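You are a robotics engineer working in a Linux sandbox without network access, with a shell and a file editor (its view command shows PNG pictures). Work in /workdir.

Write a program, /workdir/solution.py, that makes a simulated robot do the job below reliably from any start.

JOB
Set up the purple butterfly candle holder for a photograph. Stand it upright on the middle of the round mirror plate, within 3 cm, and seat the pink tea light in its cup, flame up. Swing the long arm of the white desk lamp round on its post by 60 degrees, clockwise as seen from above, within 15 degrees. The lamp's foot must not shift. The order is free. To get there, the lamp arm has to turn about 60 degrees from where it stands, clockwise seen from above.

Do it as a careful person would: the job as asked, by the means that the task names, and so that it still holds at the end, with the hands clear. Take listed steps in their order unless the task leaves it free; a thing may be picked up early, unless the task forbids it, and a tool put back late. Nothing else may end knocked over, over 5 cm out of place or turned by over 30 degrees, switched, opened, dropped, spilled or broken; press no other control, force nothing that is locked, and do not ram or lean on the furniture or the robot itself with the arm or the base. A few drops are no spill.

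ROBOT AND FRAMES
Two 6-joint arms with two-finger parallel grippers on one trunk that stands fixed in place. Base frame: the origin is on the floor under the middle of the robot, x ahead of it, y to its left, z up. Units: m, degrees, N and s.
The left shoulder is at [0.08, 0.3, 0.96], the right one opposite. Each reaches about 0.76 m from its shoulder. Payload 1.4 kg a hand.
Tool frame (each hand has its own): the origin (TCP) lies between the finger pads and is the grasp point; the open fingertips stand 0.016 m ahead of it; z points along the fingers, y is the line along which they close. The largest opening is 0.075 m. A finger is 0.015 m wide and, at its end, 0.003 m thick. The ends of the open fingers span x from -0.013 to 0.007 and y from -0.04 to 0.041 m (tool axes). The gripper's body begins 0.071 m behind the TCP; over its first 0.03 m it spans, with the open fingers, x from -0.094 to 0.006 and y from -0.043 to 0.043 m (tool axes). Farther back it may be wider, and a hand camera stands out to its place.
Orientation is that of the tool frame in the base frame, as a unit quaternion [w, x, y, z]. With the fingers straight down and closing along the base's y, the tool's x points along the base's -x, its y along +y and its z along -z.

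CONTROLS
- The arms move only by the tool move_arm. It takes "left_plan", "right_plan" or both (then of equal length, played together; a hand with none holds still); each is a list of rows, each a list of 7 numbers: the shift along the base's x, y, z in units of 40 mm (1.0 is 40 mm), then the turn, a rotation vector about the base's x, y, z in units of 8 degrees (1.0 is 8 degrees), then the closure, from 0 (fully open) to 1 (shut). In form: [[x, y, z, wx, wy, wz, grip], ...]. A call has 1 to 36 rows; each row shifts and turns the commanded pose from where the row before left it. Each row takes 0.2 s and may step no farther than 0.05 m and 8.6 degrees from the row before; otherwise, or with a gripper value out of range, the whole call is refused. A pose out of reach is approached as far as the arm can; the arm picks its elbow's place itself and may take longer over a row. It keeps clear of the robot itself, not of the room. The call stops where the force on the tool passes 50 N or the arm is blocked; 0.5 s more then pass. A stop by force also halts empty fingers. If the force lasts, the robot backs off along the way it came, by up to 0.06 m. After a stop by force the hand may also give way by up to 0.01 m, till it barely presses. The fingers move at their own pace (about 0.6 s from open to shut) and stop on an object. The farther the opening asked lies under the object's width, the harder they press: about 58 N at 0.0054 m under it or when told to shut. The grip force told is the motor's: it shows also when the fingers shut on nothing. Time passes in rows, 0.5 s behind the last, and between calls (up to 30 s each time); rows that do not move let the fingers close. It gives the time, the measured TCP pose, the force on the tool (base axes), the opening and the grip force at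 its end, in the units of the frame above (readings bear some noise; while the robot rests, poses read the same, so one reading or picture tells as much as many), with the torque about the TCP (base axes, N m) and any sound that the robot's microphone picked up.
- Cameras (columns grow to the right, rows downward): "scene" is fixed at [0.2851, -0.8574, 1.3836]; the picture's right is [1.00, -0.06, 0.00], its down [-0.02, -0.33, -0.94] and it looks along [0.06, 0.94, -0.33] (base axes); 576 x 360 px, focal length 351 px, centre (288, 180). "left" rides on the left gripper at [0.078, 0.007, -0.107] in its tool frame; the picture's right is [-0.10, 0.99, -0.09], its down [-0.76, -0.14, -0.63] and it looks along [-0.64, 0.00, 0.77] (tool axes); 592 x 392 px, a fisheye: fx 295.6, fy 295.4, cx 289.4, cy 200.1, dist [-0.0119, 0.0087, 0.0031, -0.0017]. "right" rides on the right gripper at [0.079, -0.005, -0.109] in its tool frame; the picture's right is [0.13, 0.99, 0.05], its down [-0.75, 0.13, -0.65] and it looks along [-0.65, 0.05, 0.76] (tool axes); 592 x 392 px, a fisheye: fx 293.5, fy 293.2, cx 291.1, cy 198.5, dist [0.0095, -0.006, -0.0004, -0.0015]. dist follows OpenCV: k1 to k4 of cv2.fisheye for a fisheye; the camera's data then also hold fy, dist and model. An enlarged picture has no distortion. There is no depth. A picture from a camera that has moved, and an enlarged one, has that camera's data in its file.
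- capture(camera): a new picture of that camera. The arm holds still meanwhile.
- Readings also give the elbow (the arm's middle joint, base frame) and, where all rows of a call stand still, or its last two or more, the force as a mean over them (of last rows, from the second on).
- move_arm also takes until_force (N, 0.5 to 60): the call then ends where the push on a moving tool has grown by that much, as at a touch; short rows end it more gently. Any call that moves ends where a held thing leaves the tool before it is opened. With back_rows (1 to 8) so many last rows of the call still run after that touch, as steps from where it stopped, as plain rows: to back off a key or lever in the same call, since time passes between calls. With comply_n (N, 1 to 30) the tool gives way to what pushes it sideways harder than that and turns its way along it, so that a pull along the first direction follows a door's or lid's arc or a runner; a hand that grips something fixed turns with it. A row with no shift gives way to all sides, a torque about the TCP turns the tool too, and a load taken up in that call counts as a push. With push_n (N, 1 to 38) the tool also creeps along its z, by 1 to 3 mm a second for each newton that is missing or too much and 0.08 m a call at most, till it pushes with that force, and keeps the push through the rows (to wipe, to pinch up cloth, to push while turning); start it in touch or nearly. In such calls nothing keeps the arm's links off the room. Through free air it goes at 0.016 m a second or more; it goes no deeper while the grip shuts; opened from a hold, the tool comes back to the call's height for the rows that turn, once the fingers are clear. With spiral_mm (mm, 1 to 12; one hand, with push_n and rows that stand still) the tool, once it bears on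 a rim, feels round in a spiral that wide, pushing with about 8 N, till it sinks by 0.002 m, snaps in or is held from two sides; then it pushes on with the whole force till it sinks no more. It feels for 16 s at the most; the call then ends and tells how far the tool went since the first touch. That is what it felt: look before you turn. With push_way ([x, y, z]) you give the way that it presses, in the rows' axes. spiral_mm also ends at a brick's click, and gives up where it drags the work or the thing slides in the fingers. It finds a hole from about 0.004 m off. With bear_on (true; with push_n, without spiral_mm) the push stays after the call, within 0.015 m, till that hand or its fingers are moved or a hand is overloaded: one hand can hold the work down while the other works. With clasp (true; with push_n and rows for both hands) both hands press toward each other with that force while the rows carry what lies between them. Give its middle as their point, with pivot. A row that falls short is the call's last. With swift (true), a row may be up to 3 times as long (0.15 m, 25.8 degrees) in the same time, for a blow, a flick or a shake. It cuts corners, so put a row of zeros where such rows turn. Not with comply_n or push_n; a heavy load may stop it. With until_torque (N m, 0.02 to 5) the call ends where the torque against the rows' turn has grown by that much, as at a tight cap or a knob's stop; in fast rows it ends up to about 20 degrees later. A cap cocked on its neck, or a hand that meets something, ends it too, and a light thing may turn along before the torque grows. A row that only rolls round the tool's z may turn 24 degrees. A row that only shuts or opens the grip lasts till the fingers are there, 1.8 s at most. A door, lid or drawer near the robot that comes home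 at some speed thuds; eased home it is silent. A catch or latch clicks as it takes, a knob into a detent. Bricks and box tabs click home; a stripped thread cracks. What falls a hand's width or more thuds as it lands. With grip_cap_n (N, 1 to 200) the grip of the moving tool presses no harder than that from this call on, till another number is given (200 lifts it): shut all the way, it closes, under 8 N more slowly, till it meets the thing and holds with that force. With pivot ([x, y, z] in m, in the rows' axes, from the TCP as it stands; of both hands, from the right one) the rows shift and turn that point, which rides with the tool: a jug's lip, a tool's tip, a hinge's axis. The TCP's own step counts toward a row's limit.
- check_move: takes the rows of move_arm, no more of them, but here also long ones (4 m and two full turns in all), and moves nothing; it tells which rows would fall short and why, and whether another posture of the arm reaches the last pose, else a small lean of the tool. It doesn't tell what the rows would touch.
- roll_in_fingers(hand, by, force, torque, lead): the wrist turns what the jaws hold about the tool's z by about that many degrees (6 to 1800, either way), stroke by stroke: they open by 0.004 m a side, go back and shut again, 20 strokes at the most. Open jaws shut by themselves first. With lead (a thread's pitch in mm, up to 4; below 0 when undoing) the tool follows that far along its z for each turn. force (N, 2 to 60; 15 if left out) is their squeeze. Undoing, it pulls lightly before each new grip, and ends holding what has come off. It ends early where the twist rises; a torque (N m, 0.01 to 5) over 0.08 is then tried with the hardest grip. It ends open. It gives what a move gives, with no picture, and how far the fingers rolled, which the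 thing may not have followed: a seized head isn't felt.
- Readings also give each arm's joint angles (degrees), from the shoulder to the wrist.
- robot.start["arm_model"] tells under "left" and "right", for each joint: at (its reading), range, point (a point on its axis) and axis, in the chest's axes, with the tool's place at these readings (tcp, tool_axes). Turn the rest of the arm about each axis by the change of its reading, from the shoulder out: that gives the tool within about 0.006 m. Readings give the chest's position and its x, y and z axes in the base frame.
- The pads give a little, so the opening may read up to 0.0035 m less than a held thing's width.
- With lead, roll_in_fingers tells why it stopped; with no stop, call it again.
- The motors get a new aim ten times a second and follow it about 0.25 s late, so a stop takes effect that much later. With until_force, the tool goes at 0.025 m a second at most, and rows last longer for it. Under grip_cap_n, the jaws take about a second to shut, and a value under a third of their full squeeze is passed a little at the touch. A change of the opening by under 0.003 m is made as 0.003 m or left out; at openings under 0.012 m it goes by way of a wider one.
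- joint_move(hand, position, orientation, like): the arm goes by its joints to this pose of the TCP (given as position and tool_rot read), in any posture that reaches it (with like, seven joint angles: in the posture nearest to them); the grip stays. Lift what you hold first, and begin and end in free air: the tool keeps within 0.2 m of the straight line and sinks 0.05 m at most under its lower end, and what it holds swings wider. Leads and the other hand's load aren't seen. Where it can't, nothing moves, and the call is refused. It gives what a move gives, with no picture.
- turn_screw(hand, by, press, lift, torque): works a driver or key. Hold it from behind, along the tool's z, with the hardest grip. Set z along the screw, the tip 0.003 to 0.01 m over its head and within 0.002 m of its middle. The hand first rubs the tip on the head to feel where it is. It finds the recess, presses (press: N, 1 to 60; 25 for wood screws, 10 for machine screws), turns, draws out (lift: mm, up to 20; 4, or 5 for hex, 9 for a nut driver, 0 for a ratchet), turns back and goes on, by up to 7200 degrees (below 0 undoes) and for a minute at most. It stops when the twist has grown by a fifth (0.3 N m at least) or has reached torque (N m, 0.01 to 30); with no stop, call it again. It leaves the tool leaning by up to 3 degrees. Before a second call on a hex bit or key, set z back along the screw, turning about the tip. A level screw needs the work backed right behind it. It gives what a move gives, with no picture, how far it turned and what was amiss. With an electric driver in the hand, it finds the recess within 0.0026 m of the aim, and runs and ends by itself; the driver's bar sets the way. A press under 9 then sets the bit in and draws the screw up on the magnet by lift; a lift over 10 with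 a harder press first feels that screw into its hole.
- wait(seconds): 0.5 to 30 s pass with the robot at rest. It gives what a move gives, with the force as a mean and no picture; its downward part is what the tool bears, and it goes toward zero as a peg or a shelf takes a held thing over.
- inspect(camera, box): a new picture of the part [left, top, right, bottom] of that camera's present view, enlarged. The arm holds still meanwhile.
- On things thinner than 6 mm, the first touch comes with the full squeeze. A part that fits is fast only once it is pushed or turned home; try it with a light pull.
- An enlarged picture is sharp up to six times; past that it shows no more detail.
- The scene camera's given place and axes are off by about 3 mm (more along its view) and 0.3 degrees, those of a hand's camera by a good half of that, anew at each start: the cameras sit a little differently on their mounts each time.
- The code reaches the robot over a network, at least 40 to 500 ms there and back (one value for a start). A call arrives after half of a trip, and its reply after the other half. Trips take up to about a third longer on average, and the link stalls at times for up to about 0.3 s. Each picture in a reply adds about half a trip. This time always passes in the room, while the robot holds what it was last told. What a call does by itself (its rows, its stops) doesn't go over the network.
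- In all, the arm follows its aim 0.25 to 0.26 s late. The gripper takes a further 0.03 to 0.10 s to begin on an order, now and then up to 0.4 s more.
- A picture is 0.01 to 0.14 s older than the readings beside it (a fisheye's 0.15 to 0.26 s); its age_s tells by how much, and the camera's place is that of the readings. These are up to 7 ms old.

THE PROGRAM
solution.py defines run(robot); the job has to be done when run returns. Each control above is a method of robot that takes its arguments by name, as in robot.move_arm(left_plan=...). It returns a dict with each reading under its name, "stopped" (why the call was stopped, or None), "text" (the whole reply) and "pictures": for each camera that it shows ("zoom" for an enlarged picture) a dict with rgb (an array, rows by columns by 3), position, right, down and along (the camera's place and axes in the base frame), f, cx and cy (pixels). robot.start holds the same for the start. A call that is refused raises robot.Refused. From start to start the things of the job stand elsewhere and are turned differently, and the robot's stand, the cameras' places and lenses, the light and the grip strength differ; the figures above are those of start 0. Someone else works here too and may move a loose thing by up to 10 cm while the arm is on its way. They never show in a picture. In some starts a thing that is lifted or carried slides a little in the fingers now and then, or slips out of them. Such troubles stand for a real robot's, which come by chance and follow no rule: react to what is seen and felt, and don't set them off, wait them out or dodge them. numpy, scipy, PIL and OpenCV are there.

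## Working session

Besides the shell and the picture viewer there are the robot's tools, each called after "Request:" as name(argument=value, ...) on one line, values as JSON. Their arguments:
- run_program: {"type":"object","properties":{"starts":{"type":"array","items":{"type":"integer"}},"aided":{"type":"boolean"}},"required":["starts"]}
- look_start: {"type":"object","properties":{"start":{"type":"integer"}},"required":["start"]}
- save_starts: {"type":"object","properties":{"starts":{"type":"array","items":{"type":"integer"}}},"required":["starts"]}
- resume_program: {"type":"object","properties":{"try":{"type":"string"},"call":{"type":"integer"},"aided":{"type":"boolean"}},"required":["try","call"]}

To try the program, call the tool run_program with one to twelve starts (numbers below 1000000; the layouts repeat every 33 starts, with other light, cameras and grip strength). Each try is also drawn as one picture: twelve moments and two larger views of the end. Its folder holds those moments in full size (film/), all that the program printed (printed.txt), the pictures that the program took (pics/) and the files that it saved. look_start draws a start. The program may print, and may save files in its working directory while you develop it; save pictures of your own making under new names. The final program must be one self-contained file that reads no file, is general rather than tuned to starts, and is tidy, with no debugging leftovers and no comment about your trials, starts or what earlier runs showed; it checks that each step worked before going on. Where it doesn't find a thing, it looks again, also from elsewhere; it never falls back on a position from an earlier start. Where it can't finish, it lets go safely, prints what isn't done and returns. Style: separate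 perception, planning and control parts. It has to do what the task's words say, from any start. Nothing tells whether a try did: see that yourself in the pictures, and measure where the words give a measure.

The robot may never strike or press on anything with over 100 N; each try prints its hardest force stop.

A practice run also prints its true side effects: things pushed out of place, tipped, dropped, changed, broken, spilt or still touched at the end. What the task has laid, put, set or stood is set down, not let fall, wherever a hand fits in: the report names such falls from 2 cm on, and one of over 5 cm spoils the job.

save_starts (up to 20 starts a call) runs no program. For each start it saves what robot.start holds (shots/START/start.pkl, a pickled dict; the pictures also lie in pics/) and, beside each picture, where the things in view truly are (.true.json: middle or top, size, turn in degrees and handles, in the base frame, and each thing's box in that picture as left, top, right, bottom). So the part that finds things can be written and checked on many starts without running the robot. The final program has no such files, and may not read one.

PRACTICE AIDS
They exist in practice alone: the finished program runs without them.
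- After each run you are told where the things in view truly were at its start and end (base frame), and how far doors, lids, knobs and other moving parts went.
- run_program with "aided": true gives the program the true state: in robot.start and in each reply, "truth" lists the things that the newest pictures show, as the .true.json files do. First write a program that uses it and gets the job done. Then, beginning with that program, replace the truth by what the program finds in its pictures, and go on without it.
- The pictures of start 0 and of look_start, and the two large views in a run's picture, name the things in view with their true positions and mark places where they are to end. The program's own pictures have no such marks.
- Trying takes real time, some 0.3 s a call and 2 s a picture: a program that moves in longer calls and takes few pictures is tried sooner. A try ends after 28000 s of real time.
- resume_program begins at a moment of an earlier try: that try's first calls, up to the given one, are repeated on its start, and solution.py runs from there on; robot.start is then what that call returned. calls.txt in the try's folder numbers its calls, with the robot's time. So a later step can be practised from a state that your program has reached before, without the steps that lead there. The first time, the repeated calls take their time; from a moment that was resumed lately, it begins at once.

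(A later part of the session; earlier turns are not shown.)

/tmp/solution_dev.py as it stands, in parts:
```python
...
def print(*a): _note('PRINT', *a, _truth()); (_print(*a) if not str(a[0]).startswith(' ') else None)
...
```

```bash
cd /workdir && sed -n 1180,1660p solution.py
```

```text
            count = int(max(np.linalg.norm(shift) / (speed * ROW_TIME), np.linalg.norm(rotation) / ROW_TURN)) + 1
            rows += [np.r_[shift / ROW_SHIFT, rotation / ROW_TURN] / count] * count
            last = pose
        self._play(rows + [np.zeros(6)])

    def nudged(self, pose, shift):
        """The pose shifted by the base joint, the elbow and the wrist alone, which tips it a little."""
        pivots, axes = (part[[0, 2, 3]] for part in self.kinematics.joint_axes(pose))
        angles = np.linalg.solve(np.cross(axes, pose[:3, 3] - pivots).T, shift)
        return moved(pose, shift, np.degrees(angles @ axes))

    def nudge(self, shift):
        """Shift the tool by some millimetres. The shoulder, which sticks the most, takes no part."""
        if self.force[2] > PRESSING and shift[2] < 0:
            raise Setback(f"the {self.name} hand bears on something")
        self.follow([self.nudged(self.pose, np.clip(shift, -0.012, 0.02))], SLOW)

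    def trim(self, pose, tolerance, tries=5):
        """Take out what the joints' friction has left of the way to a pose."""
        for _ in range(tries):
            if distance(self.pose, pose) < tolerance:
                break
            self.nudge((pose - self.pose)[:3, 3])

    def settle(self, pose, tolerance):
        self.follow([pose], STEADY)
        self.trim(pose, tolerance)

    def set_opening(self, width, force=25):
        self.closure = float(np.clip(1 - width / OPEN, 0, 1))
        self._play([np.zeros(6)] * 3, grip_cap_n=force)

    def let_go(self, width):
        """Open the fingers to this width, even if a stop comes between."""
        for _ in range(3):
            with suppress(Setback):
                self.set_opening(width)
            if self.opening > width - PAD_GIVE:
                return
        raise Setback(f"the {self.name} hand doesn't open")

    def holds(self, width):
        """Whether the shut fingers have come to rest on something of this width."""
        self._play([np.zeros(6)])
        return self.closure == 1 and abs(self.opening - width) < PAD_GIVE

    def _view(self, picture):
        view = View(picture)
        view.pose = self.pose @ make_pose(self.camera_shift) @ inverse(self.reading) @ view.pose
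        view.hide(hand_shape(self.opening + PAD_GIVE * (self.closure == 1)), self.pose, 0.0012)
        view.hide_top(*place(self.chest, PLATFORM))
        return view

    def view(self):
        view = self._view(self.robot.capture(camera=self.name)["pictures"][self.name])
        self.glimpses = self.glimpses[-4:] + [(view, self.reading, inverse(self.pose) @ view.pose)]
        return view

    def learn(self, name, seen):
        """Improve the calibration by a thing just seen on the desk. Gives its pose as it appears afterwards."""
        seen = self.calibration.learn(self.name, self.reading, name, seen)
        for view, reading, mount in self.glimpses:
            view.pose = self.calibration.true_pose(self.name, reading) @ mount
        return seen

    def close_view(self, points):
        picture = enlarge(self.robot, self.name, self.camera, place(inverse(self.pose), points))
        return self._view(picture) if picture else self.view()

    def align_camera(self):
        view = View(self.robot.capture(camera=self.name)["pictures"][self.name])
        self.camera_shift = camera_shift(view, self.reading, self.opening)


# ======================================================================================
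# The job
# ======================================================================================

SWING = -60.0
ATTEMPTS = 6
PARTS = {"lamp": "swinging the lamp's arm", "holder": "standing the holder on the mirror",
         "light": "seating the tea light"}
SURVEY_STATIONS = ((0.25, 0.17), (0.22, 0.34), (0.36, 0.2, -20, -15), (0.36, 0.34, 10, -15))
SHAPES = {"holder": HOLDER, "mirror": MIRROR, "light": LIGHT}
FINDERS = {"holder": find_holder, "light": find_light, "mirror": find_mirror}
TRACKERS = {"holder": track_holder, "mirror": track_mirror, "light": track_light}


class Job:
    def __init__(self, robot):
        self.robot = robot
        chest = make_pose(robot.start["chest position"], np.array(robot.start["chest axes"]).T)
        kinematics = {name: Kinematics(robot.start["arm_model"][name], chest) for name in ("left", "right")}
        self.calibration = Calibration(kinematics, {name: reading_of(robot.start, name) for name in kinematics})
        self.arms = {name: Arm(robot, name, self.calibration, chest) for name in kinematics}
        self.things = {"platform": chest}
        self.spaces = {name: Space(arm.kinematics, self.things) for name, arm in self.arms.items()}
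        self.done = set()
        self.in_hand = None
        self.lamp_goal = None
        self.lamp_lookouts = itertools.cycle(["scene", "right", "left"])

    # ---- moving about

    def other(self, arm):
        return self.arms["left" if arm.name == "right" else "right"]

    def travel(self, arm, goal, speed=FAST, load=None):
        """Go to a pose by a free way; `load` names the thing in the hand."""
        other = self.other(arm)
        _, joints, _ = other.kinematics.solve([other.pose])
        space = replace(self.spaces[arm.name], other_arm=body_balls(other.pose[None], joints))
        if load:
            space = space.carrying(load, self.in_hand)
        way, cost = space.carrying_route(arm.pose, goal) if load else space.route(arm.pose, goal)
        if cost > max(2 * IMPOSSIBLE, space.cost([arm.pose])[0]):
            raise Setback(f"the {arm.name} arm finds no free way")
        arm.follow(way, speed)

    def station(self, arm, ahead, aside, yaw=0.0, lean=-3.0, height=0.04):
        """Go to a pose well above the desk; `aside` and `yaw` count outward for either arm."""
        base = arm.kinematics.base
        goal = hand_pose([ahead, np.sign(base[1]) * aside, base[2] + height], np.sign(base[1]) * yaw, lean)
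        if distance(arm.pose, goal) > 0.02:
            self.travel(arm, goal)

    def park(self, arm):
        self.station(arm, 0.24, 0.34)

    # ---- looking

    @property
    def desk(self):
        return self.calibration.desk

    def footing(self, name, pose):
        """How far above the desk a thing stands at this pose."""
        if name == "mirror" or "mirror" not in self.things:
            return 0.0
        return MIRROR_HEIGHT * (distance(pose, self.things["mirror"]) < MIRROR_RADIUS)

    def note(self, arm, name, seen):
        """Take in that a hand sees a thing standing at this pose."""
        footing = self.footing(name, seen)
        self.things[name] = raised(levelled(arm.learn(name, raised(seen, -footing))), footing)

    def survey(self):
        """Find everything afresh, from as many stations as it takes."""
        nearest = {}
        for name in FINDERS:
            self.calibration.forget(name)
        for station in SURVEY_STATIONS:
            for arm in self.arms.values():
                self.station(arm, *station)
            for arm in self.arms.values():
                view = arm.view()
                for name, find in FINDERS.items():
                    if fit := find(view, self.desk):
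                        view.hide(SHAPES[name], fit.pose, 0.002)
                        self.note(arm, name, fit.pose)
                        sighting = distance(fit.pose, view.pose), yaw_of(self.things[name])
                        nearest[name] = min(sighting, nearest.get(name, sighting))
            if len(nearest) == len(FINDERS):
                break
        for name in FINDERS:
            self.things.pop(name, None)
            if name in nearest:
                self.things[name] = make_pose(self.calibration.place_of(name), yaw=nearest[name][1])
        self.locate_glue_gun()

    def locate_glue_gun(self):
        gun = find_glue_gun([view for arm in self.arms.values() for view, *_ in arm.glimpses], self.desk)
        if gun is not None:
            self.things["glue gun"] = gun

    def need(self, name):
        if name not in self.things:
            raise Setback(f"the {name} isn't found")
        return self.things[name]

    def measure(self, arm, name, expected):
        """A thing's pose by a close look with this hand, or None if it isn't near where it is expected."""
        shape = SHAPES[name]
        view = arm.close_view(place(expected, 1.15 * shape.points))
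        fit = TRACKERS[name](view, [expected])
        return fit.pose if fit else None

    def locate(self, arm, name, search=True):
        """Measure a standing thing anew. Gives how far it is from where it was thought to be."""
        before = guess = self.things[name]
        if search:
            fit = FINDERS[name](arm.view(), self.desk + self.footing(name, before))
            guess = fit.pose if fit else before
        pose = self.measure(arm, name, guess)
        if pose is None or tilt_of(pose) > 12:
            self.spaces[arm.name].blind_spots += (place(arm.pose, HAND_CAMERA),)
            raise Setback(f"the {name} isn't where it was")
        self.note(arm, name, pose)
        return distance(before, self.things[name])

    # ---- the lamp

    def find_lamp(self):
        """Look for the lamp, each time with another camera."""
        camera = next(self.lamp_lookouts)
        if camera == "scene":
            for arm in self.arms.values():
                self.station(arm, *SURVEY_STATIONS[0])
            view = View(self.robot.capture(camera="scene")["pictures"]["scene"])
            rough = spot_lamp(view, self.desk)
            picture = enlarge(self.robot, "scene", view, place(rough, AROUND_LAMP))
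            fit = picture and measure_lamp(View(picture), rough, tilt=0.2, support=0.6)
        else:
            arm = self.arms[camera]
            self.park(self.other(arm))
            self.station(arm, 0.34, 0.28, yaw=-15, lean=-72, height=0.12)
            rough = spot_lamp(arm.view(), self.desk)
            fit = measure_lamp(arm.close_view(place(rough, AROUND_LAMP)), rough, tilt=1.5, support=0.73)
        if not fit:
            raise Setback("the lamp isn't found")
        self.things["lamp"] = levelled(fit.pose)

    def locate_lamp(self, arm):
        """Measure the lamp from in front of its head."""
        lamp = self.things["lamp"]
        fit = track_lamp(arm.close_view(place(lamp, AROUND_LAMP_ARM)), lamp)
        if fit is None:
            raise Setback("the lamp's head isn't where it was expected")
        end = make_pose([HEAD_END, 0, ARM_HEIGHT])
        self.things["lamp"] = levelled(fit.pose @ end) @ inverse(end)
        return self.things["lamp"]

    def swing_left(self):
        return SWING if self.lamp_goal is None else wrap(self.lamp_goal - yaw_of(self.things["lamp"]))

    def push_lamp(self, sweep):
        """Straddle the head's end with open fingers and take it round the post, if it stands as planned for."""
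        arm = self.arms[sweep.arm]
        self.park(self.other(arm))
        arm.set_opening(OPEN)
        expected = self.things["lamp"]
        self.travel(arm, sweep.hand(expected, LOOK_GAP))
        lamp = self.locate_lamp(arm)
        if abs(wrap(yaw_of(lamp) - yaw_of(expected))) > 5:
            return
        if self.lamp_goal is None:
            self.lamp_goal = yaw_of(lamp) + SWING
        arm.settle(sweep.hand(lamp, ENTRY_GAP), 0.004)
        try:
            arm.settle(sweep.hand(lamp), 0.006)
            arm.follow([sweep.hand(turned(lamp, angle)) for angle in np.linspace(0, sweep.angle, 16)[1:]], GENTLE)
            self.things["lamp"] = turned(lamp, sweep.angle - np.sign(sweep.angle) * FORK_PLAY)
            arm.follow([sweep.hand(self.things["lamp"])], STEADY)
        finally:
            arm.follow([moved(arm.pose, LOOK_GAP * heading(bearing((arm.pose - lamp)[:3, 3])))], STEADY)
        self.locate_lamp(arm)
        self.park(arm)

    def swing_lamp(self):
        self.find_lamp()
        for _ in range(6):
            angle = self.swing_left()
            sweep = plan_sweep(self.spaces, self.things["lamp"], angle + np.sign(angle) * FORK_PLAY)
            if sweep is None:
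                raise Setback("the lamp's head is out of reach")
            self.push_lamp(sweep)
            if abs(self.swing_left()) < 7:
                self.done.add("lamp")
                return

    # ---- the holder and the tea light

    def hover(self, arm, reach, point):
        self.park(self.other(arm))
        self.travel(arm, reach.above(point))

    def approach(self, name, planner):
        """Hover over a thing as planned, and plan anew if it turns out to stand elsewhere."""
        for _ in range(4):
            plan = planner(self.spaces, self.things) or plan_handover(self.spaces, self.things, name)
            if plan is None:
                raise Setback(f"the {name} is out of reach")
            self.hover(self.arms[plan.arm], plan.pick, place(self.things[name], GRIPS[name].point))
            shift = self.locate(self.arms[plan.arm], name)
            self.locate_glue_gun()
            if shift < 0.01:
                return self.arms[plan.arm], plan
        raise Setback(f"the {name} doesn't stay in its place")

    @contextmanager
    def holding(self, arm, name, reach):
        """Take a thing and lift it; afterwards let go and rise. After a setback it is first put back."""
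        grip, grasp = GRIPS[name], None
        arm.set_opening(grip.width + 0.02)
        try:
            ready = reach.at(place(self.things[name], grip.point) + 0.022 * UP)
            halfway = blend(arm.pose, ready, 0.4)
            halfway[:2, 3] = ready[:2, 3]
            arm.follow([halfway, ready], STEADY)
            if self.locate(arm, name, search=False) > 0.012:
                raise Setback(f"the {name} has been moved")
            grasp = reach.at(place(self.things[name], grip.point))
            arm.follow([raised(grasp, 0.018), raised(grasp, 0.004)], SLOW)
            arm.trim(grasp, 0.0015)
            arm.set_opening(0)
            if not arm.holds(grip.width):
                raise Setback(f"the fingers missed the {name}")
            self.in_hand = inverse(arm.pose) @ self.things[name]
            self.calibration.forget(name)
            arm.settle(raised(grasp, grip.lift), 0.004)
            self.check_hold(arm, name)
            yield
        except Setback:
            if arm.holds(grip.width):
                self.carry(arm, name, grasp)
                arm.settle(grasp, 0.004)
            raise
        finally:
            arm.let_go(grip.width + 0.014)
            above = replace(reach, yaw=yaw_of(arm.pose) + 180).above(place(arm.pose, PINCH))
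            halfway = blend(arm.pose, above, 0.6)
            halfway[:2, 3] = arm.pose[:2, 3]
            arm.follow([raised(arm.pose, 0.025), halfway, above], STEADY)

    def check_hold(self, arm, name):
        """Measure anew how the thing lies in the hand."""
        pose = self.measure(arm, name, arm.pose @ self.in_hand) if arm.opening > GRIPS[name].width / 2 else None
        if pose is None:
            raise Setback(f"the {name} has slipped")
        self.in_hand = inverse(arm.pose) @ pose

    def carry(self, arm, name, goal):
        """Take the held thing to above a pose of the hand, low over the desk."""
        lift = self.desk + GRIPS[name].lift - (arm.pose @ self.in_hand)[2, 3]
        if lift > 0.005:
            arm.settle(raised(arm.pose, lift), 0.004)
        self.travel(arm, raised(goal, arm.pose[2, 3] - goal[2, 3]), STEADY, load=name)

    def locate_mirror(self, arm, holder):
        """Measure the mirror anew, round the holder at this pose. Tells whether enough of its rim shows."""
        view = arm.view()
        view.hide(HOLDER, holder, 0.002)
        fit = find_mirror(view, self.desk) or track_mirror(view, [self.things.get("mirror", holder)])
        if fit:
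            self.note(arm, "mirror", fit.pose)
        return fit is not None

    def review(self, arm):
        """From above the cup, see whether the holder stands on the mirror's middle and the tea light is seated."""
        self.done -= {"holder", "light"}
        self.locate(arm, "holder")
        holder = self.things["holder"]
        if self.locate_mirror(arm, holder) and distance(holder, self.things["mirror"]) < 0.018:
            self.done.add("holder")
        if is_seated(arm.close_view(place(seat_of(holder), 1.3 * LIGHT.points)), holder):
            self.done.add("light")
            self.things.pop("light", None)

    def take_stock(self):
        """Survey the desk. Unless the three things plainly stand apart, see from above the cup what is done."""
        self.survey()
        self.done -= {"holder", "light"}
        holder = self.need("holder")
        if all(distance(holder, self.things.get(name, holder)) > DISC_RADIUS for name in ("mirror", "light")):
            return
        arm, reach = plan_look_into_cup(self.spaces, holder)
        self.hover(self.arms[arm], reach, place(holder, GRIPS["holder"].point))
        self.review(self.arms[arm])

    def set_down(self, arm, name, goal):
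        """Stand the held thing at a pose; one on the mirror is corrected by sight."""
        on_mirror = self.footing(name, goal) > 0
        self.carry(arm, name, goal @ inverse(self.in_hand))
        self.check_hold(arm, name)
        arm.settle(raised(goal, 0.01) @ inverse(self.in_hand), 0.004)
        if on_mirror and self.locate_mirror(arm, arm.pose @ self.in_hand):
            if distance(goal, self.things["mirror"]) > 0.04:
                raise Setback("the mirror has been moved")
            goal = moved(goal, (self.things["mirror"] - goal)[:3, 3] * [1, 1, 0])
            arm.trim(raised(goal, 0.008) @ inverse(self.in_hand), 0.004)
        arm.trim(goal @ inverse(self.in_hand), 0.002, tries=3)
        self.things[name] = levelled(arm.pose @ self.in_hand)

    def stand_holder(self):
        self.need("holder"), self.need("mirror")
        if plan := plan_holder(self.spaces, self.things):
            self.hover(self.arms[plan.arm], plan.put, plan.goal[:3, 3])
            self.locate_mirror(self.arms[plan.arm], self.things["holder"])
        arm, plan = self.approach("holder", plan_holder)
        with self.holding(arm, "holder", plan.pick):
            self.set_down(arm, "holder", plan.goal)
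        self.review(arm)

    def lower_into_cup(self, arm):
        """Lower the held tea light, keeping it over the cup's middle by sight. Tells whether it went in."""
        below_fingers = place(inverse(self.in_hand), fingertips_shape(arm.opening).points)[:, 2].min()
        depth = np.clip(below_fingers - 0.002, 0.0032, 0.0055)
        steps_inside = steps_at_rim = 0
        for _ in range(30):
            light, holder = arm.pose @ self.in_hand, self.things["holder"]
            view = arm.close_view(np.vstack([place(holder, 1.15 * HOLDER.solids[0]), place(light, FLAME.points)]))
            slid = flame_offset(view, light)
            view.hide(LIGHT, light, 0.001)
            fit = fit_outline(HOLDER, view, holder, 0.005, tilt=0.5)
            off = light[:3, 3] - place(fit.pose, [CUP_X, 0, CUP_RIM])
            if slid > 0.0015 or fit.support < 0.4:
                return False
            self.things["holder"] = levelled(fit.pose)
            steps_inside = steps_inside + 1 if off[2] < -0.0032 else 0
            if off[2] < -depth or steps_inside == 3:
                return True
            centred = np.linalg.norm(off[:2]) < 0.001 or off[2] < -0.002
            steps_at_rim = 0 if centred or off[2] > 0.004 else steps_at_rim + 1
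            # A light that rests on the rim drags the holder along, so it is lifted if it doesn't get centred.
            sink = np.clip(off[2] - 0.002, 0.003 * centred, 0.005) if steps_at_rim < 3 else -0.003
            arm.nudge([-off[0], -off[1], -sink])
        return False

    def insert(self, arm, reach):
        """Bring the held tea light to the front of the cup, over it, and into it."""
        def over_cup(height, ahead=0.0):
            point = place(self.things["holder"], [CUP_X + ahead, 0, CUP_RIM + height])
            return make_pose(point, yaw=reach.yaw - yaw_of(inverse(self.in_hand)) + 180) @ inverse(self.in_hand)

        self.carry(arm, "light", over_cup(0, BEFORE_CUP))
        for _ in range(3):
            self.check_hold(arm, "light")
            if self.locate(arm, "holder") > 0.04:
                raise Setback("the holder has been moved")
            arm.follow([over_cup(0.018, 0.035), arm.nudged(over_cup(0), 0.015 * UP)], STEADY)
            if self.lower_into_cup(arm):
                del self.things["light"]
                self.calibration.forget("holder")
                return
            arm.follow([over_cup(0.025), over_cup(0.02, BEFORE_CUP)], STEADY)
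        raise Setback("the tea light doesn't go into the cup")

    def seat_light(self):
        self.need("holder"), self.need("light")
        arm, plan = self.approach("light", plan_light)
        with self.holding(arm, "light", plan.pick):
            if distance(plan.goal, self.things["holder"]) > DISC_RADIUS:
                return self.set_down(arm, "light", plan.goal)
            self.insert(arm, plan.put)
        self.review(arm)

    # ---- all together

    def attempt(self, step, *arguments):
        """Run a step. Tells whether it got to its end."""
        try:
            step(*arguments)
        except (Setback, self.robot.Refused) as setback:
            print(f"Setback: {setback}.")
            return False
        return True

    def get_ready(self):
        for arm in self.arms.values():
            arm.follow([raised(arm.pose, 0.1)], FAST)
            arm.align_camera()
        self.take_stock()

    def work(self):
        steps = {"lamp": self.swing_lamp, "holder": self.stand_holder, "light": self.seat_light}
        tries = dict.fromkeys(steps, 0)
        self.attempt(self.get_ready)
        while part := next((part for part in steps if part not in self.done and tries[part] < ATTEMPTS), None):
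            tries[part] += 1
            if not self.attempt(steps[part]) or part not in self.done:
                self.attempt(self.take_stock)
        for arm in self.arms.values():
            self.attempt(self.park, arm)
        left_undone = [words for part, words in PARTS.items() if part not in self.done]
        print(f"Not done: {'; '.join(left_undone)}." if left_undone else "All done.")


def run(robot):
    Job(robot).work()
```

```bash
cd /workdir && python -c "
import random,os,re
used={int(re.search(r'start(\d+)',d).group(1)) for d in os.listdir('runs') if re.search(r'start(\d+)',d)}
random.seed(77)
out=[]
for l in [16,19,23,25,27,2,30,3,11,21,29,1]:
    while True:
        s=33*random.randrange(100,30000)+l
        if s not in used: break
    out.append(s)
print(out)
print(sorted({s%33 for s in [148566,618787,919649,870810,829198,71519,279123,130792,539036,826170]}))
print(sorted({s%33 for s in [143,167,195,168,194,197,166,186]}))
"; md5sum solution.py; cp solution.py final_v1.py
```

```text
[867421, 276592, 355730, 216670, 263367, 212126, 892779, 127713, 319385, 518286, 606602, 664357]
[0, 4, 5, 6, 7, 8, 9, 13, 14, 15]
[1, 2, 3, 11, 21, 29, 30, 32]
51985ea50552c018ec5fea92ad1a0218  solution.py
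```

```bash
cd /workdir && md5sum solution.py final_v1.py && ls runs | tail -5
```

```text
51985ea50552c018ec5fea92ad1a0218  solution.py
51985ea50552c018ec5fea92ad1a0218  final_v1.py
028_start71519
028_start826170
028_start829198
028_start870810
028_start919649
```

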